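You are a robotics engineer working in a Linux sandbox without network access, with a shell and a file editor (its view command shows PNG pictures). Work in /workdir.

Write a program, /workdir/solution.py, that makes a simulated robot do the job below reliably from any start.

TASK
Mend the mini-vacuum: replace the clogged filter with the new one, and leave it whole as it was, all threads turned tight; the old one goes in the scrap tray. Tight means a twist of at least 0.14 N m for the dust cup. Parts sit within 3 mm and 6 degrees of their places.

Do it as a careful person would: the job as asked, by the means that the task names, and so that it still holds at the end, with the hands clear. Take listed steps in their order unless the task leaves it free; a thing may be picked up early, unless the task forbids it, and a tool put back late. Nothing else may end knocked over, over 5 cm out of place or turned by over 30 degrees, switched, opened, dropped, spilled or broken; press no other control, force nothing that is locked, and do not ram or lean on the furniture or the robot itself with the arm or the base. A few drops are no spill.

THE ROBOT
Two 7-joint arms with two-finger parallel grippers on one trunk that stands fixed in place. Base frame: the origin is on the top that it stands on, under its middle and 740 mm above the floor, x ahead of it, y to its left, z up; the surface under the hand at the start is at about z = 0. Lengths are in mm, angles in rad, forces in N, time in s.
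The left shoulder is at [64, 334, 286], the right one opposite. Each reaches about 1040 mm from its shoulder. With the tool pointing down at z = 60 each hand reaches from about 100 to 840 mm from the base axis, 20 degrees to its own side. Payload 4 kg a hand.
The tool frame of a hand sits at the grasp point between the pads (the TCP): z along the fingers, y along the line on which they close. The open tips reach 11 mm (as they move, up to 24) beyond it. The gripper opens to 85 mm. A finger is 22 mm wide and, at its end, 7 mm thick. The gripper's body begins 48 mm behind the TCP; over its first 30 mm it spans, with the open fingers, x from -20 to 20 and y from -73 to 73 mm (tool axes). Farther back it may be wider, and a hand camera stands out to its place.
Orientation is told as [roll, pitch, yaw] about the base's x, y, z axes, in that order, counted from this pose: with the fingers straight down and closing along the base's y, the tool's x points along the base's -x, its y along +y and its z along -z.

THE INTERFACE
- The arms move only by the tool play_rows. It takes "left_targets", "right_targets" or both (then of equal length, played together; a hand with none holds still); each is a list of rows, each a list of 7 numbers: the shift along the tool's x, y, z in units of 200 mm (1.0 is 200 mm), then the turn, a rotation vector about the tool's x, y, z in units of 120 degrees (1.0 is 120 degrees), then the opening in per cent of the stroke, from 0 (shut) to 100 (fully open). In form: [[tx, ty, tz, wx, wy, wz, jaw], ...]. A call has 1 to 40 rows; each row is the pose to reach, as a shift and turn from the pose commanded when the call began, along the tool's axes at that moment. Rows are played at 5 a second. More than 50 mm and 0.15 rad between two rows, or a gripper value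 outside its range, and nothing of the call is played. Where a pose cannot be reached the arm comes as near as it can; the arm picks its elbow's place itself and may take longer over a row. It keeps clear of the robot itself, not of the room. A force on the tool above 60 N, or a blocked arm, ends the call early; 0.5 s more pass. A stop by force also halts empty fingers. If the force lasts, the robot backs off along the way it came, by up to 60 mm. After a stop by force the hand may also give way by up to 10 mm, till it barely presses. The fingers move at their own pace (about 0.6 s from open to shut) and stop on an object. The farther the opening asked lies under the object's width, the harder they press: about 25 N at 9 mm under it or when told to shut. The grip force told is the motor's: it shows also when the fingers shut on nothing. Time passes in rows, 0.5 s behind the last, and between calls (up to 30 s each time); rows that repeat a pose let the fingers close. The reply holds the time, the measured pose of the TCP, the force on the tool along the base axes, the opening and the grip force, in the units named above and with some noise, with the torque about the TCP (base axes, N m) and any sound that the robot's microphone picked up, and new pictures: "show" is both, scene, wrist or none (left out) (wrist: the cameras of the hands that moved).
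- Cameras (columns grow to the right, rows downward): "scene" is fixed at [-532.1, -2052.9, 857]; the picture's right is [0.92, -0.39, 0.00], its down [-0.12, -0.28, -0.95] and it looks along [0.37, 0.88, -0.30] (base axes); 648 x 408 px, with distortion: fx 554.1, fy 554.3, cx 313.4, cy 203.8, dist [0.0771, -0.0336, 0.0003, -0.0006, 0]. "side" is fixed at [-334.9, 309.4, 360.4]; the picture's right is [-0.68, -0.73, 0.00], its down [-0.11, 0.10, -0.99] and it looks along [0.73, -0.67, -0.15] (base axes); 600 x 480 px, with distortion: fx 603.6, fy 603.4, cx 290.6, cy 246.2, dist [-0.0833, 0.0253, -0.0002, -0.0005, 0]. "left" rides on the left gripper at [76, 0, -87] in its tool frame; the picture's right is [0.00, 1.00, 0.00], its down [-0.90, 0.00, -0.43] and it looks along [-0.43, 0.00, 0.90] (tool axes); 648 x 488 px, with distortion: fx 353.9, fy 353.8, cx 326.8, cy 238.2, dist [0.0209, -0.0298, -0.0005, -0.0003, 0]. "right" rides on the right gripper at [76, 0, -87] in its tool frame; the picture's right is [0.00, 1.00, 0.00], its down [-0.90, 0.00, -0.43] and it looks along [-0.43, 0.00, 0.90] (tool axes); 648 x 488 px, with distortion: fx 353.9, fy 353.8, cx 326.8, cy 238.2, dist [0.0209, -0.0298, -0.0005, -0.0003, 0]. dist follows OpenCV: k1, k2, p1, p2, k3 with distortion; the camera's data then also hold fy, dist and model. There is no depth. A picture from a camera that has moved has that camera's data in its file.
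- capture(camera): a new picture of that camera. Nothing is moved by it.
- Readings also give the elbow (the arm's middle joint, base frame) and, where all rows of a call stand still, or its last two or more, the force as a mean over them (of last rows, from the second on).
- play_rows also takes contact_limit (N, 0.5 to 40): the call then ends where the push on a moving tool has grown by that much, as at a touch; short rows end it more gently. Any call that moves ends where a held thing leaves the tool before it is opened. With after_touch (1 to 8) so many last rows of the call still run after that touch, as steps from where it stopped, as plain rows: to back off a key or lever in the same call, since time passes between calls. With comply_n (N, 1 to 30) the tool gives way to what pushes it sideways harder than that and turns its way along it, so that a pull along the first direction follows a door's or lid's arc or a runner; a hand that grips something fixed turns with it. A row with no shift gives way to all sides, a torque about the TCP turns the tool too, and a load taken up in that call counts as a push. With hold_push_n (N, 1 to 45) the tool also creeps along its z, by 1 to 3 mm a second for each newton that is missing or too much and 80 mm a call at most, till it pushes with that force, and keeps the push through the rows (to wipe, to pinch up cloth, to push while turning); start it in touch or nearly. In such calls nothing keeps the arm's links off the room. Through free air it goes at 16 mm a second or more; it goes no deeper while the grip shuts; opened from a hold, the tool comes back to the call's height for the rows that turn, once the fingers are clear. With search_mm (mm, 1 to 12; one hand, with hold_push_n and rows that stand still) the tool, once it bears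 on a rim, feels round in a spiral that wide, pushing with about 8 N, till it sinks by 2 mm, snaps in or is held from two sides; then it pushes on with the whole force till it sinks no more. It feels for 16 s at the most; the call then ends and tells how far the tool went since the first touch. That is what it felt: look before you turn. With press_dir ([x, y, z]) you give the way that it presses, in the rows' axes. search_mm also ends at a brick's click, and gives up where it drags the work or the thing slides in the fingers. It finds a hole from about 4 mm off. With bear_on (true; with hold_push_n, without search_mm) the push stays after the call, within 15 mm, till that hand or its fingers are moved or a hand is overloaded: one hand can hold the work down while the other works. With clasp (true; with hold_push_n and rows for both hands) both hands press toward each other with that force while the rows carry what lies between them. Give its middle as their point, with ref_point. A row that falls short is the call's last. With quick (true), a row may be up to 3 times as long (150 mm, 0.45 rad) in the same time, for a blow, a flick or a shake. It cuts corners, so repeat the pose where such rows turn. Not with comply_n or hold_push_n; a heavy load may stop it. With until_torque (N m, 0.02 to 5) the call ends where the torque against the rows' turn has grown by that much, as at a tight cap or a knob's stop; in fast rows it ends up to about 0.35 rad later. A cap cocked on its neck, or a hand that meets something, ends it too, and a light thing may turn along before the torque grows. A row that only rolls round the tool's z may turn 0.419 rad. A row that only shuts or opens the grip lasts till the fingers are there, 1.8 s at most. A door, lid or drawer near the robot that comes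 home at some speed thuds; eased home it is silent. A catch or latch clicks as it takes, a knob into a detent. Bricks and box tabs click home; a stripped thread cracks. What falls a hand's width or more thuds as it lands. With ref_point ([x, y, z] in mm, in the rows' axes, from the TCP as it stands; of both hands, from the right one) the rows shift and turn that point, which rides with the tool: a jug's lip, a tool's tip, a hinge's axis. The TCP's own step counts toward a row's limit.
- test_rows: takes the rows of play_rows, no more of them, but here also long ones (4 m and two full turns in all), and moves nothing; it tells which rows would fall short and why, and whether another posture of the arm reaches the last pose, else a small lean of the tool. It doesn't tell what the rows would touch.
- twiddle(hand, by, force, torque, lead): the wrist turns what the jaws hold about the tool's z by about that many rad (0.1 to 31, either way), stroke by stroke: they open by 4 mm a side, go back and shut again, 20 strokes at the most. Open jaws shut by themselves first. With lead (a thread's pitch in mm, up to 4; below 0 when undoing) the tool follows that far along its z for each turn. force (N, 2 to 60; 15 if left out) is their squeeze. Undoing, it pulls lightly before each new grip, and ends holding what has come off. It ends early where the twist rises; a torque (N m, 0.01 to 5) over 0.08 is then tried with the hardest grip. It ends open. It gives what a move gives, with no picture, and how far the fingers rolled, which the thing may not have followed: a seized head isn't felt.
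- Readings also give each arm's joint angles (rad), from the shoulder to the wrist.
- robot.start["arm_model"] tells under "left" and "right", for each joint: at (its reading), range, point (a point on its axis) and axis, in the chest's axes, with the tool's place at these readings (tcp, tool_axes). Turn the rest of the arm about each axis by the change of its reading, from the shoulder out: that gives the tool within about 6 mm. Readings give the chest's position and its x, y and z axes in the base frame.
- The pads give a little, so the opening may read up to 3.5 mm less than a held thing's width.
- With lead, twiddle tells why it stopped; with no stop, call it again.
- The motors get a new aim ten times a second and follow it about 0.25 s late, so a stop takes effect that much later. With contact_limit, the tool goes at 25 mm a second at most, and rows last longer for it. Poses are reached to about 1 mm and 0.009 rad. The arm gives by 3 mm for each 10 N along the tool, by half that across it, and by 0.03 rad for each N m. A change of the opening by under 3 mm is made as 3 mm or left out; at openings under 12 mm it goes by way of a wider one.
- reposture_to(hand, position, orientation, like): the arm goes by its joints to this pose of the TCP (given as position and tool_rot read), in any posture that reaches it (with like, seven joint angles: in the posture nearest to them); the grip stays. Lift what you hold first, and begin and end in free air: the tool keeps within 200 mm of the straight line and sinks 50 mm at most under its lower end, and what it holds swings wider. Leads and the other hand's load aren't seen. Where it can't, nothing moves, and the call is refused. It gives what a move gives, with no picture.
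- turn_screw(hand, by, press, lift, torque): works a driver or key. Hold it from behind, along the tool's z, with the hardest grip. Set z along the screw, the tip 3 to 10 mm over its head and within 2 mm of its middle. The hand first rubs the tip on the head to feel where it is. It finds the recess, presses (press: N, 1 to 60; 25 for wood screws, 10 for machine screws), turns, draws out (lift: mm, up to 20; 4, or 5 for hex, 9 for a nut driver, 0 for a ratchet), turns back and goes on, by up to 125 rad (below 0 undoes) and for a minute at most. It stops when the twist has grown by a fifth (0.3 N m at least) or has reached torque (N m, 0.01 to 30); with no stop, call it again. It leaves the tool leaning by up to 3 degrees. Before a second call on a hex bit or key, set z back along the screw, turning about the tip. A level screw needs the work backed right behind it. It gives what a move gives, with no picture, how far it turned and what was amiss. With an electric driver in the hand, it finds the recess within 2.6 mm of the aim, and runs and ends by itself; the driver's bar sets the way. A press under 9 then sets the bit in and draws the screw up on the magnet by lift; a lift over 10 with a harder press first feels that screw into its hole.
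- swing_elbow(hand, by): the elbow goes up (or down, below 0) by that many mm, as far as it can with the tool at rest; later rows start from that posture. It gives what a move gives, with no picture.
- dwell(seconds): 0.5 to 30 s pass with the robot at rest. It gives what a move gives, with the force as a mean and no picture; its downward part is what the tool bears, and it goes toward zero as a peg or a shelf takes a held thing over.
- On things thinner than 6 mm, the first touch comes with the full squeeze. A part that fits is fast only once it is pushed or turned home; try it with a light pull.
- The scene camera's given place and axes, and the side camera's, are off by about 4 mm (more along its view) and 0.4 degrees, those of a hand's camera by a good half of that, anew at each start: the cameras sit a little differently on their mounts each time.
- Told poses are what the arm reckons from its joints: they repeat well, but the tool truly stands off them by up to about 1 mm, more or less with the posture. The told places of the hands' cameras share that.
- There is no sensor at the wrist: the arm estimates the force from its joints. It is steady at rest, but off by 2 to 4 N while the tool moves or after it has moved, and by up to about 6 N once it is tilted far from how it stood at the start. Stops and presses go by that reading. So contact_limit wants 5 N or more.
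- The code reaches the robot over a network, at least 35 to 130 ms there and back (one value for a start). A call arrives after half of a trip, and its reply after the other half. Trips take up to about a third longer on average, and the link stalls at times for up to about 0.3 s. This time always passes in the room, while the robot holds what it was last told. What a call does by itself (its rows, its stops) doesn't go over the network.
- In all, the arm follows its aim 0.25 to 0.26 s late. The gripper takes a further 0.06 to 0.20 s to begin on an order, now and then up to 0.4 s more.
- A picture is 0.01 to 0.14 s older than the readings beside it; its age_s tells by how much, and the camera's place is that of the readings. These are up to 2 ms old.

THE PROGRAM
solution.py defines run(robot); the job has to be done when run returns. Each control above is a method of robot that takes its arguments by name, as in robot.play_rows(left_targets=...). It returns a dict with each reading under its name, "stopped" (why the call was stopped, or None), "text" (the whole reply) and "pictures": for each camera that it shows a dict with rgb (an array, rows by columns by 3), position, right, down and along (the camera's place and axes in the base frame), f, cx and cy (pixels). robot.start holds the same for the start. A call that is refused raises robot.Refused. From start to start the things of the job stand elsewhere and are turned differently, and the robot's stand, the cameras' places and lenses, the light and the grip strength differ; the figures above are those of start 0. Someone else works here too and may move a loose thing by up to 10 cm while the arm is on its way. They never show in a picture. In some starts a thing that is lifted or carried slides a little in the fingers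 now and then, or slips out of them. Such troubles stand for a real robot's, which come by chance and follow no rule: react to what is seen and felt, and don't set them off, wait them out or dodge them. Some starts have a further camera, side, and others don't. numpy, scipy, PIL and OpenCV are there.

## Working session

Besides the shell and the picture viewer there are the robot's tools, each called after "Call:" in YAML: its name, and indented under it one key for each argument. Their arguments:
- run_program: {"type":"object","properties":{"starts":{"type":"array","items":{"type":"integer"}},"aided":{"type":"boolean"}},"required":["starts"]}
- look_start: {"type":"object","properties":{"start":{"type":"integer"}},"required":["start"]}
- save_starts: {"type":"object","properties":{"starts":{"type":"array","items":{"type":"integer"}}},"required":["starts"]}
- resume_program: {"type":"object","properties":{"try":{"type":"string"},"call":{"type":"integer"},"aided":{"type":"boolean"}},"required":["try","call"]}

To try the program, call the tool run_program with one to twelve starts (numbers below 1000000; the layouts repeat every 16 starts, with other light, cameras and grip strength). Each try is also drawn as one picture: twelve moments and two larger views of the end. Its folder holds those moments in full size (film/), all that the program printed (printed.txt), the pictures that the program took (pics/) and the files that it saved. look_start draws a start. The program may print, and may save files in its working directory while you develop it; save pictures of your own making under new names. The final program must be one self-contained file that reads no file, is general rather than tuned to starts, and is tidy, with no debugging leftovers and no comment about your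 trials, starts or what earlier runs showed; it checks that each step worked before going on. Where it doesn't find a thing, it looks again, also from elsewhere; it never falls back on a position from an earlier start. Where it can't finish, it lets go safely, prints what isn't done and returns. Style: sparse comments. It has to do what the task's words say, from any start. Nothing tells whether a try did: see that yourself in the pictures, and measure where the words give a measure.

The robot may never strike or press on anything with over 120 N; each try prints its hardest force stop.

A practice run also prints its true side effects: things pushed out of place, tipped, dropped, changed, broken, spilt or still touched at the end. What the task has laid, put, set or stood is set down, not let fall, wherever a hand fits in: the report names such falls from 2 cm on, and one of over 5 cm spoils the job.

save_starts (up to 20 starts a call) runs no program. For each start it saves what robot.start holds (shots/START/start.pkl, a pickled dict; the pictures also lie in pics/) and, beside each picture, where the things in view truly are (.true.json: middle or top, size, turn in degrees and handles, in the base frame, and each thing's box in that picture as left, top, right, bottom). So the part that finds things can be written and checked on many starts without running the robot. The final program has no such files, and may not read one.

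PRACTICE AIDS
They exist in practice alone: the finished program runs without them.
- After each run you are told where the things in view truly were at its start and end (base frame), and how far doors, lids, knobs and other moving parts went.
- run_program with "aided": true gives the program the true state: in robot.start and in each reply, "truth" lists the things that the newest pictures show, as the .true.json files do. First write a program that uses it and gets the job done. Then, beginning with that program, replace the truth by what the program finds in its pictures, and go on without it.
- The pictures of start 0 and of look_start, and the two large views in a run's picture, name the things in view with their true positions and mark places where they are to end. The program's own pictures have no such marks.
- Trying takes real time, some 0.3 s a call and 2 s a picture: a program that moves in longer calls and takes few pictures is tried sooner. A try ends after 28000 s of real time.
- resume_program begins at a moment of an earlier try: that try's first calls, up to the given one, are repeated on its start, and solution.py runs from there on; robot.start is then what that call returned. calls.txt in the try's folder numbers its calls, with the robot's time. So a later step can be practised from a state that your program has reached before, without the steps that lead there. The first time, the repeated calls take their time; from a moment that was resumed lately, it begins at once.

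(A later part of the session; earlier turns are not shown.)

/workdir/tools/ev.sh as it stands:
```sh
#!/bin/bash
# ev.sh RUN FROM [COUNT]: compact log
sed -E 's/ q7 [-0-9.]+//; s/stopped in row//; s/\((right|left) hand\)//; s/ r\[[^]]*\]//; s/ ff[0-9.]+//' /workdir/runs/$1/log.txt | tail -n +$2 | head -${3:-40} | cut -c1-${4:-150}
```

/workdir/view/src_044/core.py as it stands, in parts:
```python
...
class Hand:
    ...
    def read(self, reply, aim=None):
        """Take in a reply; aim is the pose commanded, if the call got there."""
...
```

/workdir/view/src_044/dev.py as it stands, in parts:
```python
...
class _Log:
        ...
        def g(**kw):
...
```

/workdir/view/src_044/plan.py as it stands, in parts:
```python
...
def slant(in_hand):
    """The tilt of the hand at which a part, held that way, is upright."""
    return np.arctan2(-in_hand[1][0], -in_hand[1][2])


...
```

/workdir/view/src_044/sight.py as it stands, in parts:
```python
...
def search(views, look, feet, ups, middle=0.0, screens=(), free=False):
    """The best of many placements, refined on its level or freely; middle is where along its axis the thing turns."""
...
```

Call:
run_program:
  starts: [308,252,253,204,257,246,263,264,265,266,267,270]
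  aided: true

```text
start 308: the program ran to its end; ended at 485 s after 299 calls; force stops 0; side effects: none; picture: runs/045_start308/film.png
truly, at the start (base frame, mm): vacuum motor unit middle [280.0, -200.0, 69.0], turned -90.0 degrees; new filter middle [184.0, -147.0, 30.0], turned 19.0 degrees; dust cup middle [280.0, -200.0, 168.0], turned -90.0 degrees; crevice nozzle middle [280.0, -200.0, 227.0], turned -90.0 degrees; scrap top [229.0, -332.0, 4.0], turned -114.0 degrees; green spray head middle [435.0, 9.0, 56.0], turned -90.0 degrees; blue spray head middle [360.0, 9.0, 56.0], turned -90.0 degrees; mophead leaflet middle [389.0, -660.0, 133.0], turned -90.0 degrees; vacuum leaflet middle [585.0, -197.0, 133.0], turned -93.0 degrees; yellow spray head middle [285.0, 9.0, 56.0], turned -90.0 degrees; peg board middle [360.0, 5.0, 26.0], turned -90.0 degrees; swivel post middle [170.0, -450.0, 28.0], turned 0.0 degrees; scrap tray middle [229.0, -332.0, 15.0], turned -114.0 degrees; dosing cup middle [205.0, -5.0, 28.0], turned -90.0 degrees
truly, at the end (base frame, mm): vacuum motor unit middle [280.0, -200.0, 69.0], turned -90.0 degrees; new filter middle [184.0, -147.0, 30.0], turned 19.0 degrees; foam sleeve middle [279.0, -200.0, 140.0], turned -75.0 degrees; mesh shroud middle [416.0, -146.0, 30.0], turned -84.0 degrees; dust cup middle [403.0, -341.0, 50.0], turned 15.0 degrees; crevice nozzle middle [403.0, -341.0, 109.0], turned 15.0 degrees; clogged filter middle [279.0, -200.0, 140.0], turned -92.0 degrees; scrap top [229.0, -332.0, 4.0], turned -114.0 degrees; yellow spray head middle [285.0, 9.0, 56.0], turned -90.0 degrees; scrap tray middle [229.0, -332.0, 15.0], turned -114.0 degrees; blue spray head middle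 [360.0, 9.0, 56.0], turned -90.0 degrees; dosing cup middle [205.0, -5.0, 28.0], turned -90.0 degrees; green spray head middle [435.0, 9.0, 56.0], turned -90.0 degrees; peg board middle [360.0, 5.0, 26.0], turned -90.0 degrees; vacuum leaflet middle [585.0, -197.0, 133.0], turned -93.0 degrees; swivel post middle [170.0, -450.0, 28.0], turned 0.0 degrees
calls 299 sim 485 real 671 cpu 41  something is in the way of the foam sleeve. | Done

start 252: the program ran to its end; ended at 776 s after 461 calls; force stops 0; side effects: none; picture: runs/045_start252/film.png
truly, at the start (base frame, mm): vacuum motor unit middle [330.0, -200.0, 69.0], turned -90.0 degrees; new filter middle [189.0, -360.0, 30.0], turned -156.0 degrees; dust cup middle [330.0, -200.0, 168.0], turned -90.0 degrees; crevice nozzle middle [330.0, -200.0, 227.0], turned -90.0 degrees; scrap top [299.0, -335.0, 4.0], turned -98.0 degrees; mophead leaflet middle [439.0, -660.0, 133.0], turned -90.0 degrees; swivel post middle [220.0, -450.0, 28.0], turned 0.0 degrees; scrap tray middle [299.0, -335.0, 15.0], turned -98.0 degrees; yellow spray head middle [335.0, 9.0, 56.0], turned -90.0 degrees; blue spray head middle [410.0, 9.0, 56.0], turned -90.0 degrees; green spray head middle [485.0, 9.0, 56.0], turned -90.0 degrees; cloth gripper middle [140.0, -450.0, 8.0], turned -90.0 degrees; mop frame middle [190.0, -645.0, 24.0], turned -90.0 degrees; dosing cup middle [255.0, -5.0, 28.0], turned -90.0 degrees; vacuum leaflet middle [654.0, -199.0, 133.0], turned -87.0 degrees; peg board middle [410.0, 5.0, 26.0], turned -90.0 degrees
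truly, at the end (base frame, mm): vacuum motor unit middle [330.0, -201.0, 69.0], turned -90.0 degrees; new filter middle [189.0, -360.0, 30.0], turned -156.0 degrees; foam sleeve middle [332.0, -201.0, 140.0], turned -168.0 degrees; mesh shroud middle [467.0, -146.0, 30.0], turned -77.0 degrees; dust cup middle [452.0, -327.0, 50.0], turned 22.0 degrees; crevice nozzle middle [452.0, -327.0, 109.0], turned 22.0 degrees; clogged filter middle [331.0, -201.0, 140.0], turned -89.0 degrees; scrap top [299.0, -335.0, 4.0], turned -98.0 degrees; scrap tray middle [299.0, -335.0, 15.0], turned -98.0 degrees; yellow spray head middle [335.0, 9.0, 56.0], turned -90.0 degrees; blue spray head middle [410.0, 9.0, 56.0], turned -90.0 degrees; dosing cup middle [255.0, -5.0, 28.0], turned -90.0 degrees; green spray head middle [485.0, 9.0, 56.0], turned -90.0 degrees; peg board middle [410.0, 5.0, 26.0], turned -90.0 degrees; swivel post middle [220.0, -450.0, 28.0], turned 0.0 degrees; vacuum leaflet middle [654.0, -199.0, 133.0], turned -87.0 degrees
calls 461 sim 776 real 937 cpu 100  the foam sleeve slipped out of the fingers. | the foam sleeve slipped out of the fingers. | the foam sleeve slipped out of the fingers. | Done

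start 253: the program ran to its end; ended at 635 s after 397 calls; force stops 0; side effects: none; picture: runs/045_start253/film.png
truly, at the start (base frame, mm): vacuum motor unit middle [280.0, -250.0, 69.0], turned -90.0 degrees; new filter middle [340.0, -195.0, 30.0], turned -22.0 degrees; dust cup middle [280.0, -250.0, 168.0], turned -90.0 degrees; crevice nozzle middle [280.0, -250.0, 227.0], turned -90.0 degrees; scrap top [411.0, -343.0, 4.0], turned -88.0 degrees; green spray head middle [435.0, -41.0, 56.0], turned -90.0 degrees; blue spray head middle [360.0, -41.0, 56.0], turned -90.0 degrees; mophead leaflet middle [389.0, -710.0, 133.0], turned -90.0 degrees; yellow spray head middle [285.0, -41.0, 56.0], turned -90.0 degrees; vacuum leaflet middle [597.0, -267.0, 133.0], turned -89.0 degrees; peg board middle [360.0, -45.0, 26.0], turned -90.0 degrees; scrap tray middle [411.0, -343.0, 15.0], turned -88.0 degrees; swivel post middle [170.0, -500.0, 28.0], turned 0.0 degrees; sprayer leaflet middle [619.0, 200.0, 133.0], turned -90.0 degrees; dosing cup middle [205.0, -55.0, 28.0], turned -90.0 degrees
truly, at the end (base frame, mm): vacuum motor unit middle [281.0, -251.0, 69.0], turned -89.0 degrees; new filter middle [340.0, -195.0, 30.0], turned -22.0 degrees; foam sleeve middle [370.0, -260.0, 18.0], turned 115.0 degrees; mesh shroud middle [109.0, -154.0, 30.0], turned -35.0 degrees; dust cup middle [304.0, -434.0, 50.0], turned -104.0 degrees; crevice nozzle middle [304.0, -434.0, 109.0], turned -104.0 degrees; clogged filter middle [282.0, -251.0, 140.0], turned -89.0 degrees; scrap top [411.0, -343.0, 4.0], turned -88.0 degrees; yellow spray head middle [285.0, -41.0, 56.0], turned -90.0 degrees; sprayer leaflet middle [619.0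, 200.0, 133.0], turned -90.0 degrees; blue spray head middle [360.0, -41.0, 56.0], turned -90.0 degrees; dosing cup middle [205.0, -55.0, 28.0], turned -90.0 degrees; green spray head middle [435.0, -41.0, 56.0], turned -90.0 degrees; peg board middle [360.0, -45.0, 26.0], turned -90.0 degrees; scrap tray middle [411.0, -343.0, 15.0], turned -88.0 degrees; green screw collar middle [205.0, 20.0, 18.0], turned -90.0 degrees
calls 397 sim 635 real 807 cpu 97 Trouble('the hand cannot get at the foam sleeve') the foam sleeve slipped out of the fingers. | the hand cannot get at the foam sleeve. | the hand cannot get at the foam sleeve. | the hand cannot get at the foam sleeve. | the hand cannot get at the foam sleeve. | Done

start 204: the program ran to its end; ended at 563 s after 316 calls; force stops 0; side effects: none; picture: runs/045_start204/film.png
truly, at the start (base frame, mm): vacuum motor unit middle [330.0, -200.0, 69.0], turned -90.0 degrees; new filter middle [189.0, -360.0, 30.0], turned -156.0 degrees; dust cup middle [330.0, -200.0, 168.0], turned -90.0 degrees; crevice nozzle middle [330.0, -200.0, 227.0], turned -90.0 degrees; scrap top [299.0, -335.0, 4.0], turned -98.0 degrees; mophead leaflet middle [439.0, -660.0, 133.0], turned -90.0 degrees; swivel post middle [220.0, -450.0, 28.0], turned 0.0 degrees; blue spray head middle [410.0, 9.0, 56.0], turned -90.0 degrees; yellow spray head middle [335.0, 9.0, 56.0], turned -90.0 degrees; scrap tray middle [299.0, -335.0, 15.0], turned -98.0 degrees; green spray head middle [485.0, 9.0, 56.0], turned -90.0 degrees; mop frame middle [190.0, -645.0, 24.0], turned -90.0 degrees; cloth gripper middle [140.0, -450.0, 8.0], turned -90.0 degrees; dosing cup middle [255.0, -5.0, 28.0], turned -90.0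 degrees; peg board middle [410.0, 5.0, 26.0], turned -90.0 degrees
truly, at the end (base frame, mm): vacuum motor unit middle [331.0, -200.0, 69.0], turned -91.0 degrees; new filter middle [189.0, -360.0, 30.0], turned -156.0 degrees; foam sleeve middle [419.0, -200.0, 17.0], turned -91.0 degrees; mesh shroud middle [468.0, -145.0, 30.0], turned -79.0 degrees; dust cup middle [452.0, -340.0, 50.0], turned 21.0 degrees; crevice nozzle middle [452.0, -340.0, 109.0], turned 21.0 degrees; clogged filter middle [331.0, -200.0, 140.0], turned -91.0 degrees; scrap top [299.0, -335.0, 4.0], turned -98.0 degrees; scrap tray middle [299.0, -335.0, 15.0], turned -98.0 degrees; blue spray head middle [410.0, 9.0, 56.0], turned -90.0 degrees; yellow spray head middle [335.0, 9.0, 56.0], turned -90.0 degrees; peg board middle [410.0, 5.0, 26.0], turned -90.0 degrees; green spray head middle [485.0, 9.0, 56.0], turned -90.0 degrees; vacuum leaflet middle [654.0, -199.0, 133.0], turned -87.0 degrees; dosing cup middle [255.0, -5.0, 28.0], turned -90.0 degrees; green screw collar middle [255.0, 70.0, 18.0], turned -90.0 degrees
calls 316 sim 563 real 755 cpu 123 Trouble('the foam sleeve is stuck') the foam sleeve slipped out of the fingers. | the foam sleeve is stuck. | the foam sleeve is stuck. | the foam sleeve is stuck. | the foam sleeve is stuck. | Done

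start 257: the program ran to its end; ended at 461 s after 287 calls; force stops 0; side effects: none; picture: runs/045_start257/film.png
truly, at the start (base frame, mm): vacuum motor unit middle [280.0, -200.0, 69.0], turned -90.0 degrees; new filter middle [310.0, -80.0, 30.0], turned -118.0 degrees; dust cup middle [280.0, -200.0, 168.0], turned -90.0 degrees; crevice nozzle middle [280.0, -200.0, 227.0], turned -90.0 degrees; scrap top [249.0, -328.0, 4.0], turned -89.0 degrees; blue spray head middle [360.0, 9.0, 56.0], turned -90.0 degrees; green spray head middle [435.0, 9.0, 56.0], turned -90.0 degrees; yellow spray head middle [285.0, 9.0, 56.0], turned -90.0 degrees; mophead leaflet middle [389.0, -660.0, 133.0], turned -90.0 degrees; swivel post middle [170.0, -450.0, 28.0], turned 0.0 degrees; peg board middle [360.0, 5.0, 26.0], turned -90.0 degrees; scrap tray middle [249.0, -328.0, 15.0], turned -89.0 degrees; vacuum leaflet middle [605.0, -192.0, 133.0], turned -90.0 degrees
truly, at the end (base frame, mm): vacuum motor unit middle [280.0, -200.0, 69.0], turned -91.0 degrees; new filter middle [310.0, -80.0, 30.0], turned -118.0 degrees; foam sleeve middle [279.0, -199.0, 140.0], turned -75.0 degrees; mesh shroud middle [416.0, -216.0, 30.0], turned -103.0 degrees; dust cup middle [403.0, -342.0, 50.0], turned 15.0 degrees; crevice nozzle middle [403.0, -342.0, 109.0], turned 15.0 degrees; clogged filter middle [279.0, -199.0, 140.0], turned -91.0 degrees; scrap top [249.0, -328.0, 4.0], turned -89.0 degrees; scrap tray middle [249.0, -328.0, 15.0], turned -89.0 degrees; yellow spray head middle [285.0, 9.0, 56.0], turned -90.0 degrees; blue spray head middle [360.0, 9.0, 56.0], turned -90.0 degrees; dosing cup middle [205.0, -5.0, 28.0], turned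 -90.0 degrees; green spray head middle [435.0, 9.0, 56.0], turned -90.0 degrees; peg board middle [360.0, 5.0, 26.0], turned -90.0 degrees; swivel post middle [170.0, -450.0, 28.0], turned 0.0 degrees; vacuum leaflet middle [605.0, -192.0, 133.0], turned -90.0 degrees
calls 287 sim 461 real 640 cpu 40  Done

start 246: the program ran to its end; ended at 699 s after 375 calls; force stops 0; side effects: none; picture: runs/045_start246/film.png
truly, at the start (base frame, mm): vacuum motor unit middle [330.0, -200.0, 69.0], turned -90.0 degrees; new filter middle [188.0, -392.0, 30.0], turned 53.0 degrees; dust cup middle [330.0, -200.0, 168.0], turned -90.0 degrees; crevice nozzle middle [330.0, -200.0, 227.0], turned -90.0 degrees; scrap top [330.0, -357.0, 4.0], turned -95.0 degrees; yellow spray head middle [335.0, 9.0, 56.0], turned -90.0 degrees; blue spray head middle [410.0, 9.0, 56.0], turned -90.0 degrees; green spray head middle [485.0, 9.0, 56.0], turned -90.0 degrees; scrap tray middle [330.0, -357.0, 15.0], turned -95.0 degrees; swivel post middle [220.0, -450.0, 28.0], turned 0.0 degrees; mophead leaflet middle [439.0, -660.0, 133.0], turned -90.0 degrees; dosing cup middle [255.0, -5.0, 28.0], turned -90.0 degrees; peg board middle [410.0, 5.0, 26.0], turned -90.0 degrees
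truly, at the end (base frame, mm): vacuum motor unit middle [330.0, -201.0, 69.0], turned -89.0 degrees; new filter middle [188.0, -392.0, 30.0], turned 53.0 degrees; foam sleeve middle [326.0, -75.0, 17.0], turned 134.0 degrees; mesh shroud middle [452.0, -118.0, 30.0], turned -41.0 degrees; dust cup middle [465.0, -314.0, 50.0], turned -14.0 degrees; crevice nozzle middle [465.0, -314.0, 109.0], turned -14.0 degrees; clogged filter middle [330.0, -201.0, 140.0], turned -89.0 degrees; scrap top [330.0, -357.0, 4.0], turned -95.0 degrees; sprayer leaflet middle [669.0, 250.0, 133.0], turned -90.0 degrees; scrap tray middle [330.0, -357.0, 15.0], turned -95.0 degrees; yellow spray head middle [335.0, 9.0, 56.0], turned -90.0 degrees; green spray head middle [485.0, 9.0, 56.0], turned -90.0 degrees; swivel post middle [220.0, -450.0, 28.0], turned 0.0 degrees; blue spray head middle [410.0, 9.0, 56.0], turned -90.0 degrees; dosing cup middle [255.0, -5.0, 28.0], turned -90.0 degrees; cloth gripper middle [140.0, -450.0, 8.0], turned -90.0 degrees
calls 375 sim 699 real 875 cpu 126 Trouble('there is no clear way for the right hand') the foam sleeve slipped out of the fingers. | there is no clear way for the right hand. | there is no clear way for the right hand. | there is no clear way for the right hand. | there is no clear way for the right hand. | Done

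start 263: the program ran to its end; ended at 307 s after 185 calls; force stops 0; side effects: none; picture: runs/045_start263/film.png
truly, at the start (base frame, mm): vacuum motor unit middle [280.0, -300.0, 69.0], turned -90.0 degrees; new filter middle [140.0, -341.0, 30.0], turned -48.0 degrees; dust cup middle [280.0, -300.0, 168.0], turned -90.0 degrees; crevice nozzle middle [280.0, -300.0, 227.0], turned -90.0 degrees; scrap top [269.0, -428.0, 4.0], turned 15.0 degrees; green spray head middle [435.0, -91.0, 56.0], turned -90.0 degrees; blue spray head middle [360.0, -91.0, 56.0], turned -90.0 degrees; yellow spray head middle [285.0, -91.0, 56.0], turned -90.0 degrees; sprayer leaflet middle [619.0, 150.0, 133.0], turned -90.0 degrees; peg board middle [360.0, -95.0, 26.0], turned -90.0 degrees; vacuum leaflet middle [609.0, -313.0, 133.0], turned -90.0 degrees; scrap tray middle [269.0, -428.0, 15.0], turned 15.0 degrees; mophead leaflet middle [389.0, -760.0, 133.0], turned -90.0 degrees; light switch rocker middle [735.0, -750.0, 453.0], turned to 7.0 degrees (shut -7.0, open 7.0); dosing cup middle [205.0, -105.0, 28.0], turned -90.0 degrees; green screw collar middle [205.0, -30.0, 18.0], turned -90.0 degrees
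truly, at the end (base frame, mm): vacuum motor unit middle [280.0, -300.0, 69.0], turned -90.0 degrees; new filter middle [140.0, -341.0, 30.0], turned -48.0 degrees; foam sleeve middle [350.0, -252.0, 17.0], turned -70.0 degrees; mesh shroud middle [416.0, -245.0, 30.0], turned -63.0 degrees; dust cup middle [401.0, -414.0, 50.0], turned 8.0 degrees; crevice nozzle middle [401.0, -414.0, 109.0], turned 8.0 degrees; clogged filter middle [280.0, -300.0, 140.0], turned -90.0 degrees; scrap top [269.0, -428.0, 4.0], turned 15.0 degrees; sprayer leaflet middle [619.0, 150.0, 133.0], turned -90.0 degrees; scrap tray middle [269.0, -428.0, 15.0], turned 15.0 degrees; swivel post middle [170.0, -550.0, 28.0], turned 0.0 degrees; yellow spray head middle [285.0, -91.0, 56.0], turned -90.0 degrees; yellow bottle middle [450.0, 360.0, 61.0], turned -90.0 degrees; blue spray head middle [360.0, -91.0, 56.0], turned -90.0 degrees; dosing cup middle [205.0, -105.0, 28.0], turned -90.0 degrees; cloth gripper middle [90.0, -550.0, 8.0], turned -90.0 degrees
truly, parts that move: light switch rocker turns from -7 (shut) to 7 (open) degrees: 7 at the start, 7 to 7 on the way, 7 at the end
calls 185 sim 307 real 563 cpu 110 Trouble('there is no clear way for the right hand') there is no clear way for the right hand. | the foam sleeve slipped out of the fingers. | there is no clear way for the right hand. | there is no clear way for the right hand. | there is no clear way for the right hand. | Done

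start 264: the program ran to its end; ended at 260 s after 158 calls; force stops 0; side effects: sv foam is still touched; picture: runs/045_start264/film.png
truly, at the start (base frame, mm): vacuum motor unit middle [230.0, -200.0, 69.0], turned -90.0 degrees; new filter middle [335.0, -217.0, 30.0], turned 131.0 degrees; dust cup middle [230.0, -200.0, 168.0], turned -90.0 degrees; crevice nozzle middle [230.0, -200.0, 227.0], turned -90.0 degrees; scrap top [249.0, -347.0, 4.0], turned -158.0 degrees; mophead leaflet middle [339.0, -660.0, 133.0], turned -90.0 degrees; light switch rocker middle [685.0, -650.0, 453.0], turned to 7.0 degrees (shut -7.0, open 7.0); green spray head middle [385.0, 9.0, 56.0], turned -90.0 degrees; blue spray head middle [310.0, 9.0, 56.0], turned -90.0 degrees; scrap tray middle [249.0, -347.0, 15.0], turned -158.0 degrees; yellow spray head middle [235.0, 9.0, 56.0], turned -90.0 degrees; swivel post middle [120.0, -450.0, 28.0], turned 0.0 degrees; vacuum leaflet middle [561.0, -213.0, 133.0], turned -90.0 degrees; peg board middle [310.0, 5.0, 26.0], turned -90.0 degrees
truly, at the end (base frame, mm): vacuum motor unit middle [229.0, -200.0, 69.0], turned -91.0 degrees; new filter middle [335.0, -217.0, 30.0], turned 131.0 degrees; foam sleeve middle [238.0, -194.0, 223.0], turned -66.0 degrees; mesh shroud middle [367.0, -103.0, 30.0], turned -34.0 degrees; dust cup middle [380.0, -355.0, 50.0], turned 27.0 degrees; crevice nozzle middle [380.0, -355.0, 109.0], turned 27.0 degrees; clogged filter middle [230.0, -199.0, 140.0], turned -91.0 degrees; scrap top [249.0, -347.0, 4.0], turned -158.0 degrees; yellow spray head middle [235.0, 9.0, 56.0], turned -90.0 degrees; scrap tray middle [249.0, -347.0, 15.0], turned -158.0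 degrees; blue spray head middle [310.0, 9.0, 56.0], turned -90.0 degrees; dosing cup middle [155.0, -5.0, 28.0], turned -90.0 degrees; green spray head middle [385.0, 9.0, 56.0], turned -90.0 degrees; peg board middle [310.0, 5.0, 26.0], turned -90.0 degrees; swivel post middle [120.0, -450.0, 28.0], turned 0.0 degrees; green screw collar middle [155.0, 70.0, 18.0], turned -90.0 degrees
truly, parts that move: light switch rocker turns from -7 (shut) to 7 (open) degrees: 7 at the start, 7 to 7 on the way, 7 at the end
calls 158 sim 260 real 392 cpu 24 Trouble('there is no clear way for the right hand') there is no clear way for the right hand. | there is no clear way for the right hand. | there is no clear way for the right hand. | there is no clear way for the right hand. | Done

start 265: the program ran to its end; ended at 455 s after 292 calls; force stops 0; side effects: none; picture: runs/045_start265/film.png
truly, at the start (base frame, mm): vacuum motor unit middle [230.0, -200.0, 69.0], turned -90.0 degrees; new filter middle [309.0, -181.0, 30.0], turned -3.0 degrees; dust cup middle [230.0, -200.0, 168.0], turned -90.0 degrees; crevice nozzle middle [230.0, -200.0, 227.0], turned -90.0 degrees; scrap top [278.0, -350.0, 4.0], turned -124.0 degrees; mophead leaflet middle [339.0, -660.0, 133.0], turned -90.0 degrees; green spray head middle [385.0, 9.0, 56.0], turned -90.0 degrees; blue spray head middle [310.0, 9.0, 56.0], turned -90.0 degrees; yellow spray head middle [235.0, 9.0, 56.0], turned -90.0 degrees; scrap tray middle [278.0, -350.0, 15.0], turned -124.0 degrees; vacuum leaflet middle [546.0, -221.0, 133.0], turned -91.0 degrees; swivel post middle [120.0, -450.0, 28.0], turned 0.0 degrees; peg board middle [310.0, 5.0, 26.0], turned -90.0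 degrees
truly, at the end (base frame, mm): vacuum motor unit middle [230.0, -200.0, 69.0], turned -90.0 degrees; new filter middle [309.0, -181.0, 30.0], turned -3.0 degrees; foam sleeve middle [229.0, -200.0, 140.0], turned 21.0 degrees; mesh shroud middle [101.0, -117.0, 30.0], turned -54.0 degrees; dust cup middle [382.0, -286.0, 50.0], turned -26.0 degrees; crevice nozzle middle [382.0, -286.0, 109.0], turned -26.0 degrees; clogged filter middle [229.0, -200.0, 140.0], turned -90.0 degrees; scrap top [278.0, -350.0, 4.0], turned -124.0 degrees; yellow spray head middle [235.0, 9.0, 56.0], turned -90.0 degrees; scrap tray middle [278.0, -350.0, 15.0], turned -124.0 degrees; blue spray head middle [310.0, 9.0, 56.0], turned -90.0 degrees; dosing cup middle [155.0, -5.0, 28.0], turned -90.0 degrees; green spray head middle [385.0, 9.0, 56.0], turned -90.0 degrees; peg board middle [310.0, 5.0, 26.0], turned -90.0 degrees; vacuum leaflet middle [546.0, -221.0, 133.0], turned -91.0 degrees; swivel post middle [120.0, -450.0, 28.0], turned 0.0 degrees
calls 292 sim 455 real 609 cpu 36  Done

start 266: the program ran to its end; ended at 671 s after 406 calls; force stops 0; side effects: none; picture: runs/045_start266/film.png
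truly, at the start (base frame, mm): vacuum motor unit middle [330.0, -300.0, 69.0], turned -90.0 degrees; new filter middle [331.0, -404.0, 30.0], turned 163.0 degrees; dust cup middle [330.0, -300.0, 168.0], turned -90.0 degrees; crevice nozzle middle [330.0, -300.0, 227.0], turned -90.0 degrees; scrap top [183.0, -433.0, 4.0], turned -106.0 degrees; green spray head middle [485.0, -91.0, 56.0], turned -90.0 degrees; blue spray head middle [410.0, -91.0, 56.0], turned -90.0 degrees; yellow spray head middle [335.0, -91.0, 56.0], turned -90.0 degrees; peg board middle [410.0, -95.0, 26.0], turned -90.0 degrees; sprayer leaflet middle [669.0, 150.0, 133.0], turned -90.0 degrees; dosing cup middle [255.0, -105.0, 28.0], turned -90.0 degrees; green screw collar middle [255.0, -30.0, 18.0], turned -90.0 degrees; yellow screw collar middle [255.0, 40.0, 18.0], turned -90.0 degrees; mophead leaflet middle [439.0, -760.0, 133.0], turned -90.0 degrees; blue screw collar middle [255.0, 110.0, 18.0], turned -90.0 degrees; swivel post middle [220.0, -550.0, 28.0], turned 0.0 degrees
truly, at the end (base frame, mm): vacuum motor unit middle [329.0, -301.0, 69.0], turned -91.0 degrees; new filter middle [331.0, -404.0, 30.0], turned 163.0 degrees; foam sleeve middle [329.0, -301.0, 140.0], turned 67.0 degrees; mesh shroud middle [364.0, -216.0, 30.0], turned -27.0 degrees; dust cup middle [465.0, -414.0, 50.0], turned -11.0 degrees; crevice nozzle middle [465.0, -414.0, 109.0], turned -11.0 degrees; clogged filter middle [329.0, -300.0, 140.0], turned -91.0 degrees; scrap top [183.0, -433.0, 4.0], turned -106.0 degrees; yellow spray head middle [335.0, -91.0, 56.0], turned -90.0 degrees; blue spray head middle [410.0, -91.0, 56.0], turned -90.0 degrees; dosing cup middle [255.0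, -105.0, 28.0], turned -90.0 degrees; scrap tray middle [183.0, -433.0, 15.0], turned -106.0 degrees; green spray head middle [485.0, -91.0, 56.0], turned -90.0 degrees; peg board middle [410.0, -95.0, 26.0], turned -90.0 degrees; vacuum leaflet middle [649.0, -313.0, 133.0], turned -96.0 degrees; swivel post middle [220.0, -550.0, 28.0], turned 0.0 degrees
calls 406 sim 671 real 837 cpu 84  the foam sleeve slipped out of the fingers. | the foam sleeve slipped out of the fingers. | Done

start 267: the program ran to its end; ended at 317 s after 190 calls; force stops 0; side effects: none; picture: runs/045_start267/film.png
truly, at the start (base frame, mm): vacuum motor unit middle [330.0, -250.0, 69.0], turned -90.0 degrees; new filter middle [172.0, -246.0, 30.0], turned 139.0 degrees; dust cup middle [330.0, -250.0, 168.0], turned -90.0 degrees; crevice nozzle middle [330.0, -250.0, 227.0], turned -90.0 degrees; scrap top [283.0, -381.0, 4.0], turned -100.0 degrees; green spray head middle [485.0, -41.0, 56.0], turned -90.0 degrees; blue spray head middle [410.0, -41.0, 56.0], turned -90.0 degrees; yellow spray head middle [335.0, -41.0, 56.0], turned -90.0 degrees; peg board middle [410.0, -45.0, 26.0], turned -90.0 degrees; mophead leaflet middle [439.0, -710.0, 133.0], turned -90.0 degrees; vacuum leaflet middle [641.0, -251.0, 133.0], turned -93.0 degrees; swivel post middle [220.0, -500.0, 28.0], turned 0.0 degrees; dosing cup middle [255.0, -55.0, 28.0], turned -90.0 degrees; scrap tray middle [283.0, -381.0, 15.0], turned -100.0 degrees; green screw collar middle [255.0, 20.0, 18.0], turned -90.0 degrees
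truly, at the end (base frame, mm): vacuum motor unit middle [330.0, -251.0, 69.0], turned -90.0 degrees; new filter middle [172.0, -246.0, 30.0], turned 139.0 degrees; foam sleeve middle [242.0, -108.0, 17.0], turned -90.0 degrees; mesh shroud middle [466.0, -196.0, 30.0], turned -72.0 degrees; dust cup middle [452.0, -392.0, 50.0], turned 28.0 degrees; crevice nozzle middle [452.0, -392.0, 109.0], turned 28.0 degrees; clogged filter middle [331.0, -251.0, 140.0], turned -90.0 degrees; scrap top [283.0, -381.0, 4.0], turned -100.0 degrees; yellow spray head middle [335.0, -41.0, 56.0], turned -90.0 degrees; dosing cup middle [255.0, -55.0, 28.0], turned -90.0 degrees; sprayer leaflet middle [669.0, 200.0, 133.0], turned -90.0 degrees; blue spray head middle [410.0, -41.0, 56.0], turned -90.0 degrees; green screw collar middle [255.0, 20.0, 18.0], turned -90.0 degrees; green spray head middle [485.0, -41.0, 56.0], turned -90.0 degrees; peg board middle [410.0, -45.0, 26.0], turned -90.0 degrees; scrap tray middle [283.0, -381.0, 15.0], turned -100.0 degrees
calls 190 sim 317 real 478 cpu 72 Trouble('the hand cannot get at the foam sleeve') the foam sleeve slipped out of the fingers. | the hand cannot get at the foam sleeve. | the hand cannot get at the foam sleeve. | the hand cannot get at the foam sleeve. | the hand cannot get at the foam sleeve. | Done

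start 270: the program ran to its end; ended at 608 s after 388 calls; force stops 0; side effects: none; picture: runs/045_start270/film.png
truly, at the start (base frame, mm): vacuum motor unit middle [230.0, -200.0, 69.0], turned -90.0 degrees; new filter middle [102.0, -176.0, 30.0], turned -139.0 degrees; dust cup middle [230.0, -200.0, 168.0], turned -90.0 degrees; crevice nozzle middle [230.0, -200.0, 227.0], turned -90.0 degrees; scrap top [254.0, -326.0, 4.0], turned 166.0 degrees; mophead leaflet middle [339.0, -660.0, 133.0], turned -90.0 degrees; green spray head middle [385.0, 9.0, 56.0], turned -90.0 degrees; light switch rocker middle [685.0, -650.0, 453.0], turned to 7.0 degrees (shut -7.0, open 7.0); blue spray head middle [310.0, 9.0, 56.0], turned -90.0 degrees; vacuum leaflet middle [558.0, -307.0, 133.0], turned -93.0 degrees; yellow spray head middle [235.0, 9.0, 56.0], turned -90.0 degrees; peg board middle [310.0, 5.0, 26.0], turned -90.0 degrees; scrap tray middle [254.0, -326.0, 15.0], turned 166.0 degrees; swivel post middle [120.0, -450.0, 28.0], turned 0.0 degrees; sprayer leaflet middle [569.0, 250.0, 133.0], turned -90.0 degrees
truly, at the end (base frame, mm): vacuum motor unit middle [230.0, -200.0, 69.0], turned -90.0 degrees; new filter middle [102.0, -176.0, 30.0], turned -139.0 degrees; foam sleeve middle [230.0, -200.0, 140.0], turned 121.0 degrees; mesh shroud middle [367.0, -146.0, 30.0], turned -90.0 degrees; dust cup middle [370.0, -349.0, 50.0], turned 27.0 degrees; crevice nozzle middle [370.0, -349.0, 109.0], turned 27.0 degrees; clogged filter middle [230.0, -199.0, 140.0], turned 126.0 degrees; scrap top [254.0, -326.0, 4.0], turned 166.0 degrees; scrap tray middle [254.0, -326.0, 15.0], turned 166.0 degrees; yellow spray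 head middle [235.0, 9.0, 56.0], turned -90.0 degrees; blue spray head middle [310.0, 9.0, 56.0], turned -90.0 degrees; dosing cup middle [155.0, -5.0, 28.0], turned -90.0 degrees; green spray head middle [385.0, 9.0, 56.0], turned -90.0 degrees; peg board middle [310.0, 5.0, 26.0], turned -90.0 degrees; swivel post middle [120.0, -450.0, 28.0], turned 0.0 degrees; green screw collar middle [155.0, 70.0, 18.0], turned -90.0 degrees
truly, parts that move: light switch rocker turns from -7 (shut) to 7 (open) degrees: 7 at the start, 7 to 7 on the way, 7 at the end
calls 388 sim 608 real 745 cpu 58  the clogged filter is not in its seat. | the clogged filter is not where it was. | Done
```

```bash
cd /workdir; cat > tools/sl.py <<'E'
import re,glob,sys
for f in sorted(glob.glob(f'/workdir/runs/{sys.argv[1]}_*/log.txt')):
    L=open(f).read().split('\n')
    for i,l in enumerate(L):
        if l.startswith('   OFFSET'):
            j=i
            while j<len(L)-1 and not L[j].startswith('   insert foam'): j+=1
            seg=L[i:j]; g=lambda p,s:(re.search(p,s) or [0,'?'])[1]
            meth='hook' if any('hook_on' in x for x in seg) else 'round'
            pre=[x for x in L[i-5:i] if x.startswith('   held')][-1]
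            touch=''.join('T' if 'TOUCH' in x else 'L' if 'left the' in x else '-' for x in seg if 'round_out' in x or 'hook_' in x)
            ops=' '.join(g(r' o([\d.]+)',x)[:4] for x in seg if ('round_out' in x or 'hook_' in x) and ' o' in x)[-15:]
            hs=' > '.join(f"s{g(r'slant([-0-9.]+)',h)} z{g(r'at.[^ ]+ [^ ]+ ([-0-9.]+)',h)} t{g(r' t([0-9]+)$',h)}" for h in seg if h.startswith('   held'))
            print(f.split('start')[1][:3],i,l.split()[1].rjust(4),meth,touch,(L[j].split()+['']*4)[3],ops,'| s',g(r'slant([-\d.]+)',pre),'x',g(r'in\[(\S+)',pre),'>',hs)
E
python3 tools/sl.py 045 | head -70
```

```text
204 117 -1.0 round --T--- True  33.2 33.2 35.6 | s -1.2 x -1.6 > s-2.4 z165.0 t1
204 172  1.2 round ------- True  33.2 34.8 35.2 | s -1.0 x -1.2 > s-21.6 z164.9 t21 > s-21.7 z160.9 t0
204 230  0.0 round -T--- True  32.4 32.4 34.4 | s -1.0 x -0.4 > s-2.2 z165.7 t1
204 284  1.6 round -----  4 32.4 32.4 0.0 | s -1.1 x -0.8 > 
246 117 -1.0 round ----- True  32.7 32.7 34.8 | s -1.0 x -0.7 > s0.6 z164.7 t2
246 171  2.0 round --T--------------------  6 32.4 32.4 0.0 | s -1.3 x -1.2 > s-78.9 z103.1 t90 > s-79.1 z101.4 t89 > s40.1 z101.8 t90 > s40.2 z84.5 t180 > s19.8 z83.6 t180 > s20.2 z201.4 t180 > s-79.5 z102.2 t90 > s-79.3 z101.9 t91 > s40.8 z105.3 t90 > s41.2 z85.2 t1 > s19.9 z84.1 t0 > s19.9 z202.6 t0 > s-90.2 z104.5 t89 > s-90.1 z101.5 t90 > s39.7 z99.8 t89 > s39.8 z84.2 t180 > s19.5 z83.6 t180 > s20.0 z200.9 t180
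246 257  2.0 round -----------------  6 32.4 32.4 0.0 | s 20.2 x 11.1 > s-79.5 z102.2 t90 > s-79.3 z101.9 t91 > s40.8 z105.3 t90 > s41.2 z85.2 t1 > s19.9 z84.1 t0 > s19.9 z202.6 t0 > s-90.2 z104.5 t89 > s-90.1 z101.5 t90 > s39.7 z99.8 t89 > s39.8 z84.2 t180 > s19.5 z83.6 t180 > s20.0 z200.9 t180
246 342  2.0 round ------------  6 32.4 32.4 0.0 | s 19.9 x 10.5 > s-90.2 z104.5 t89 > s-90.1 z101.5 t90 > s39.7 z99.8 t89 > s39.8 z84.2 t180 > s19.5 z83.6 t180 > s20.0 z200.9 t180
246 428  2.0 round ------  6 32.4 32.4 0.0 | s 20.0 x 11.1 > 
252 120  1.2 round -T--- True  32.8 32.8 34.8 | s -0.9 x -0.6 > s-8.7 z166.6 t7
252 174 -1.0 round -T--- True  32.8 32.8 34.8 | s -1.1 x -1.1 > s3.3 z166.2 t5
252 228  0.0 round --T--- True  32.8 32.8 34.0 | s -0.8 x -0.1 > s-1.3 z165.6 t1
252 283  2.0 round ------T-------------- True  33.2 35.2 35.2 | s -0.9 x -0.5 > s-89.0 z102.6 t90 > s-88.9 z102.3 t90 > s49.4 z104.4 t90 > s49.4 z85.2 t180 > s19.1 z85.6 t180 > s19.0 z201.9 t179 > s20.5 z84.8 t0 > s20.4 z203.1 t0 > s-89.0 z102.5 t90 > s-88.9 z102.1 t90 > s50.1 z103.5 t90 > s48.1 z86.0 t178 > s19.5 z85.3 t180 > s20.1 z201.4 t180 > s7.8 z165.6 t168 > s7.7 z159.5 t179
252 369  2.0 round -T-------------- True  33.2 35.2 35.2 | s 19.0 x 12.0 > s20.5 z84.8 t0 > s20.4 z203.1 t0 > s-89.0 z102.5 t90 > s-88.9 z102.1 t90 > s50.1 z103.5 t90 > s48.1 z86.0 t178 > s19.5 z85.3 t180 > s20.1 z201.4 t180 > s7.8 z165.6 t168 > s7.7 z159.5 t179
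252 410  2.0 round ----------- True  33.2 35.2 35.2 | s 20.4 x 11.8 > s-89.0 z102.5 t90 > s-88.9 z102.1 t90 > s50.1 z103.5 t90 > s48.1 z86.0 t178 > s19.5 z85.3 t180 > s20.1 z201.4 t180 > s7.8 z165.6 t168 > s7.7 z159.5 t179
252 495  2.0 round ------ True  33.2 35.2 35.2 | s 20.1 x 11.8 > s7.8 z165.6 t168 > s7.7 z159.5 t179
252 552  1.6 round -T---- True  32.8 34.4 34.8 | s -1.0 x -0.7 > s-17.7 z167.5 t164 > s-17.7 z159.8 t180
253 120 -1.0 round -T--- True  32.4 32.8 34.7 | s -0.4 x 0.2 > s-0.3 z167.1 t1
253 174  2.0 round -T---- True  32.4 34.4 35.3 | s -1.0 x -0.4 > s-13.0 z169.3 t12 > s-13.0 z159.7 t0
253 233  1.2 round -T--- True  32.4 32.4 34.4 | s -1.0 x -0.9 > s-5.3 z142.6 t36
253 304  1.2 round -T---- True  33.1 34.4 34.4 | s -0.9 x -0.6 > s-11.3 z166.6 t10 > s-11.3 z160.3 t0
253 361  1.6 round --T--- False  32.8 33.1 34.4 | s -0.7 x 0.9 > s-17.6 z164.5 t18
253 402  1.6 round --T---  0 32.0 32.0 0.0 | s -0.4 x 0.1 > 
257 119  1.6 round ------ True  32.5 32.5 34.4 | s -0.6 x -0.8 > s-11.2 z165.5 t11
257 174  2.0 round -T--- True  32.8 32.8 34.4 | s -0.9 x -0.2 > s-9.8 z165.6 t9
257 228  0.0 round ----- True  33.2 33.2 34.4 | s 0.1 x -0.9 > s-0.7 z149.9 t1
257 282 -1.0 round -T--- True  32.8 33.5 34.0 | s -0.6 x -0.5 > s10.2 z161.4 t12
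257 336  1.2 round ----- True  32.8 32.8 34.4 | s -0.6 x -0.3 > s-5.6 z165.1 t4
263 117  1.2 round -T--------- False  33.2 33.2 35.2 | s -0.8 x -0.2 > s-0.5 z85.5 t0 > s-0.9 z202.5 t1 > s-18.4 z166.0 t22
263 158  1.2 round ------ False  33.2 33.2 35.2 | s -0.9 x 0.1 > s-18.4 z166.0 t22
263 199  1.2 round -----  0 32.8 32.8 0.0 | s -0.7 x -0.4 > 
264 117  2.0 round ----- True  33.2 33.2 34.4 | s -0.6 x -0.6 > s-9.4 z164.8 t8
264 173  1.6 round ------ False  32.9 33.2 35.3 | s -0.7 x 0.2 > s-35.0 z169.3 t26
265 117  1.6 round -T--- True  32.3 32.3 35.0 | s -1.3 x -1.2 > s-9.6 z165.3 t8
265 173  1.2 round ------- True  33.1 34.6 34.6 | s -0.4 x -1.1 > s-12.8 z162.9 t12 > s-12.9 z160.0 t0
265 233 -1.0 round -T--- True  32.3 32.3 34.6 | s -1.1 x -0.2 > s3.8 z164.8 t6
265 287  2.0 round -T--- True  32.3 32.7 33.8 | s -1.6 x -0.8 > s-7.7 z166.2 t5
265 341  0.0 round ----- True  33.1 32.7 34.6 | s -1.0 x -0.4 > s-1.9 z163.8 t0
266 119  2.0 round ----------- True  33.3 33.3 34.4 | s -0.9 x -1.8 > s-0.9 z84.2 t0 > s-0.9 z202.1 t1 > s-11.7 z161.3 t11
266 160  2.0 round ------ True  33.3 33.3 34.4 | s -0.9 x -0.7 > s-11.7 z161.3 t11
266 215  1.6 round ----- False  33.3 33.3 33.9 | s -1.6 x -1.5 > s-28.2 z149.9 t32
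266 232  1.6 hook --T- True  34.4 34.4 34.4 | s -20.9 x 6.0 > s-20.8 z173.0 t38 > s-20.9 z160.8 t12
266 289  0.0 round ----- True  33.3 33.3 34.4 | s -1.0 x -1.3 > s1.7 z153.1 t3
266 343  1.2 round ---------- True  32.8 33.3 35.2 | s -1.7 x -2.2 > s-87.8 z99.2 t91 > s-88.0 z102.5 t89 > s50.3 z100.6 t90 > s50.1 z85.0 t180 > s30.8 z83.1 t180 > s30.6 z202.7 t179 > s19.4 z165.5 t169
266 429  1.2 round ----- True  32.8 33.3 35.2 | s 30.6 x 16.2 > s19.4 z165.5 t169
266 485 -1.0 round ------ True  32.8 32.8 35.2 | s -1.1 x -1.3 > s9.6 z164.9 t169
267 118  1.6 round -T---- True  32.5 35.6 35.6 | s -1.0 x -0.5 > s-14.7 z167.9 t14 > s-14.8 z159.3 t1
270 117  0.0 round -T--- True  33.2 33.2 35.2 | s -0.5 x -0.7 > s3.5 z163.7 t5
270 171  1.2 round ------ True  33.2 33.2 34.0 | s -0.7 x 0.2 > s-4.8 z165.4 t4
270 226  2.0 round -T--- False  33.2 33.2 35.2 | s -1.3 x -1.7 > s-18.7 z164.7 t18
270 243  2.0 hook -- True 35.2 35.2 | s -19.4 x -3.1 > s-19.1 z159.8 t1
270 296  1.6 round ----- False  33.7 34.9 35.2 | s -0.7 x -0.3 > s-19.9 z161.5 t20
270 412  1.6 round -T--- True  33.2 33.2 34.3 | s -0.8 x -0.2 > s-5.6 z165.4 t4
270 466 -1.0 round ----- True  33.2 33.2 35.2 | s -0.4 x -0.1 > s10.0 z164.7 t11
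308 118  1.6 round --T---- True  33.1 34.4 34.8 | s -0.7 x -0.6 > s-17.0 z166.4 t17 > s-17.2 z160.5 t1
308 178  2.0 round -T---- True  32.9 34.4 34.4 | s -0.7 x 0.9 > s-14.0 z166.5 t13 > s-14.1 z160.0 t0
308 235  0.0 round -T--- True  32.9 33.1 34.4 | s -0.9 x -0.3 > s-1.6 z166.4 t1
308 289  1.2 round -T---- True  32.9 34.4 34.4 | s -0.7 x -0.6 > s-9.5 z166.7 t9 > s-9.5 z159.8 t0
308 353 -1.0 round -T--- True  33.6 33.1 34.4 | s -1.0 x -0.3 > s2.5 z158.5 t4
```

```bash
cd /workdir; bash tools/ev.sh 045_start204 300 26 170 | grep -v PIC; echo ----; bash tools/ev.sh 045_start264 178 22 190; echo ----;  bash tools/ev.sh 045_start263 212 22 230; cat tools/scene.py | head -40
```

```text
252 t403 R  travel<overview p[258.4 -165.9 380.0] F[-0.1 -0.1 -1.2] o85.2
   search 39015 0.85 299.8 -332.7 0.0 | 0.13 0.99 0.00
   search 10937 0.33 411.8 -189.0 0.0 | 0.00 0.00 1.00
   search 10937 0.33 411.8 -188.9 44.0 | 0.00 0.00 -1.00
   search 85272 0.85 428.6 -187.3 17.5 | -0.96 -0.28 0.00
   search 20000 0.00 False
   find foam sleeve True table at[428.6 -187.3 17.5] ax[-0.96 -0.28 0.00] err[2.5 0.5 -3.5] t79
255 t430 R  travel<unwind p[290.2 -250.1 379.7] F[-1.1 -0.3 0.1] o53.2
256 t434 R reposture_to reposture<unwind p[290.2 -249.8 379.6] F[-1.8 -2.1 1.0] o53.2
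258 t437 R  travel<go_above p[395.0 -198.1 112.1] F[-0.1 -0.9 -0.2] o53.2
   locate foam sleeve 0.55 table at[423.4 -188.8 17.5] ax[-0.96 -0.28 0.00] err[-2.7 -0.8 -3.5] t79
261 t458 R  travel<go_above p[390.5 -200.3 112.2] F[0.3 -1.0 -0.2] o53.2
   locate foam sleeve 0.50 table at[423.1 -189.3 17.5] ax[-0.97 -0.22 0.00] err[-3.3 -0.2 -3.5] t79
263 t460 R  approach<grasp p[388.6 -199.4 68.7] F[1.7 -1.5 0.0] o53.2
   locate foam sleeve 0.48 table at[423.3 -189.7 17.5] ax[-0.98 -0.22 0.00] err[-3.2 -0.5 -3.5] t79
265 t463 R  approach<grasp p[389.1 -199.2 26.8] F[-0.5 -1.8 -0.2] o53.2
266 t465 R  grip<grasp p[389.4 -199.2 27.8] F[-0.1 -2.2 2.8] o24.8
267 t466 R  comes_free<lift p[389.4 -199.2 27.8] F[0.1 -1.7 -0.1] o24.8  3 : TOUCH
268 t467 R  grip<let_go p[389.4 -199.1 27.8] F[-0.4 -1.9 0.0] o52.8
269 t469 R  rise<let_go p[389.5 -199.3 112.3] F[0.7 -1.4 -1.4] o52.8
Trying again: the foam sleeve is stuck.
----
153 t255 R  round_out<slip_over p[231.3 -198.8 206.4] F[0.1 1.3 1.1] o32.9
154 t256 R  round_out<slip_over p[231.2 -198.5 203.9] F[-0.8 1.6 2.3] o33.2
155 t258 R  grip<round_out p[231.1 -198.6 203.9] F[-0.9 1.5 1.1] o35.3
156 PIC#37 watch_held<over_cap foam sleeve [239, -194, 186] y-66 t26
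   held foam sleeve 0.10 0.41 0.34 1.00 in[-6.4 -0.3 34.5] slant-35.0 hand at[225.9 -201.1 169.3] ax[0.49 0.28 0.83] err[-2.5 -1.0 1.6] t26
   insert foam sleeve False off -5.9 -2.8 51.3
157 t260 R  rise<fit_on p[230.4 -198.9 240.4] F[-1.3 0.5 0.4] o35.3
158 PIC#38 watch_held<fit_on foam sleeve [238, -194, 223] y-66 t26
   held foam sleeve 1.10 1.11 in[-5.8 -0.0 34.5] slant-34.4 hand at[225.8 -201.3 205.8] ax[0.48 0.27 0.84] err[-1.7 -1.4 1.1] t26
Trying again: there is no clear way for the right hand.
Trying again: there is no clear way for the right hand.
Trying again: there is no clear way for the right hand.
Trying again: there is no clear way for the right hand.
Done +-
Traceback (most recent call last):
  File "solution.py", line 1686, in run
    try: _run(L)
         ~~~~^^^
  File "solution.py", line 1706, in _run
    job.arrange((sleeve,TABLE)); job.arrange((old,STAND),(sleeve,STAND))
                                 ~~~~~~~~~~~^^^^^^^^^^^^^^^^^^^^^^^^^^^^
  File "solution.py", line 1454, in arrange
----
178 t300 R  travel<overview p[334.4 -240.8 379.3] F[1.4 -1.2 0.2] o85.2
179 PIC#43 overview<rounds 
181 t304 R  travel<overview p[339.1 -353.3 379.9] F[1.2 0.4 -0.5] o85.2
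182 PIC#44 overview<rounds 
184 t307 R  travel<overview p[226.1 -358.6 380.3] F[3.0 0.7 0.5] o85.2
185 PIC#45 overview<rounds 
   search 39015 0.88 269.7 -427.9 0.0 | 0.97 0.24 0.00
   search 10551 0.34 346.2 -250.8 0.0 | 0.00 0.00 1.00
   search 10551 0.34 346.3 -250.8 44.0 | 0.00 0.00 -1.00
   search 82560 0.81 329.6 -259.4 17.5 | 0.95 0.32 0.00
   search 20000 0.00 False
   find foam sleeve True table at[329.6 -259.4 17.5] ax[0.95 0.32 0.00] err[0.5 -0.4 0.5] t90
Trying again: there is no clear way for the right hand.
Trying again: there is no clear way for the right hand.
Trying again: there is no clear way for the right hand.
Done -
Traceback (most recent call last):
  File "solution.py", line 1686, in run
    try: _run(L)
         ~~~~^^^
  File "solution.py", line 1706, in _run
    job.arrange((sleeve,TABLE)); job.arrange((old,STAND),(sleeve,STAND))
"""rebuild the planner's state from a dev log up to a line"""
import sys,re,pickle; sys.path.insert(0,'/workdir/tools')
from lab import *
import lab
class Rb:
    class Refused(Exception): pass
    def __init__(s,i): s.start=pickle.load(open(f'/workdir/shots/{i%16}/start.pkl','rb'))
def state(run,line):
    d='/workdir/runs/'+run; J=Job(Rb(int(run.split('start')[1]))); S,V=views(d); L=open(d+'/log.txt').read().split('\n')[:line]; pic=0
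    for l in L:
        m=re.match(r'   calib .* (\S+) (\S+) \S+$',l)
        if m: J.stand=np.array([float(m[1]),float(m[2])])
        m=re.search(r'PIC#(\d+)',l)
        if m: pic=int(m[1])
    for p in J.parts[:4]: p.place,p.foot,p.axis=STAND,np.r_[J.stand,p.seat],UP
    for s in S[:pic+1]:
        for t in s['truth'] or []:
            if t['name']=='scrap': J.tray=np.r_[t['top'][:2],t['yaw']*DEG]
    for l in L:
        m=re.match(r'   (?:locate|find|held) (\w+ \w+) .*?(\w+) at\[([^\]]*)\](?: ax\[([^\]]*)\])?',l)
        if m:
            p=[p for p in J.parts if p.name==m[1]][0]; p.place=None if m[2] in('None','hand') else m[2]; p.foot=np.array(m[3].split(),float); p.axis=unit(np.array(m[4].split(),float)) if m[4] else UP
    J.left.pose=J.left.unwound([530,190,440,160*DEG,HOLD_TILT]); J.eyes.table_views=[V(i) for i in range(4)]; J.eyes.white=white_of(S)
    return J,S,V,pic
def first(run,pat,k=0):
    return [i for i,l in enumerate(open(f'/workdir/runs/{run}/log.txt')) if re.search(pat,l)][k]
```

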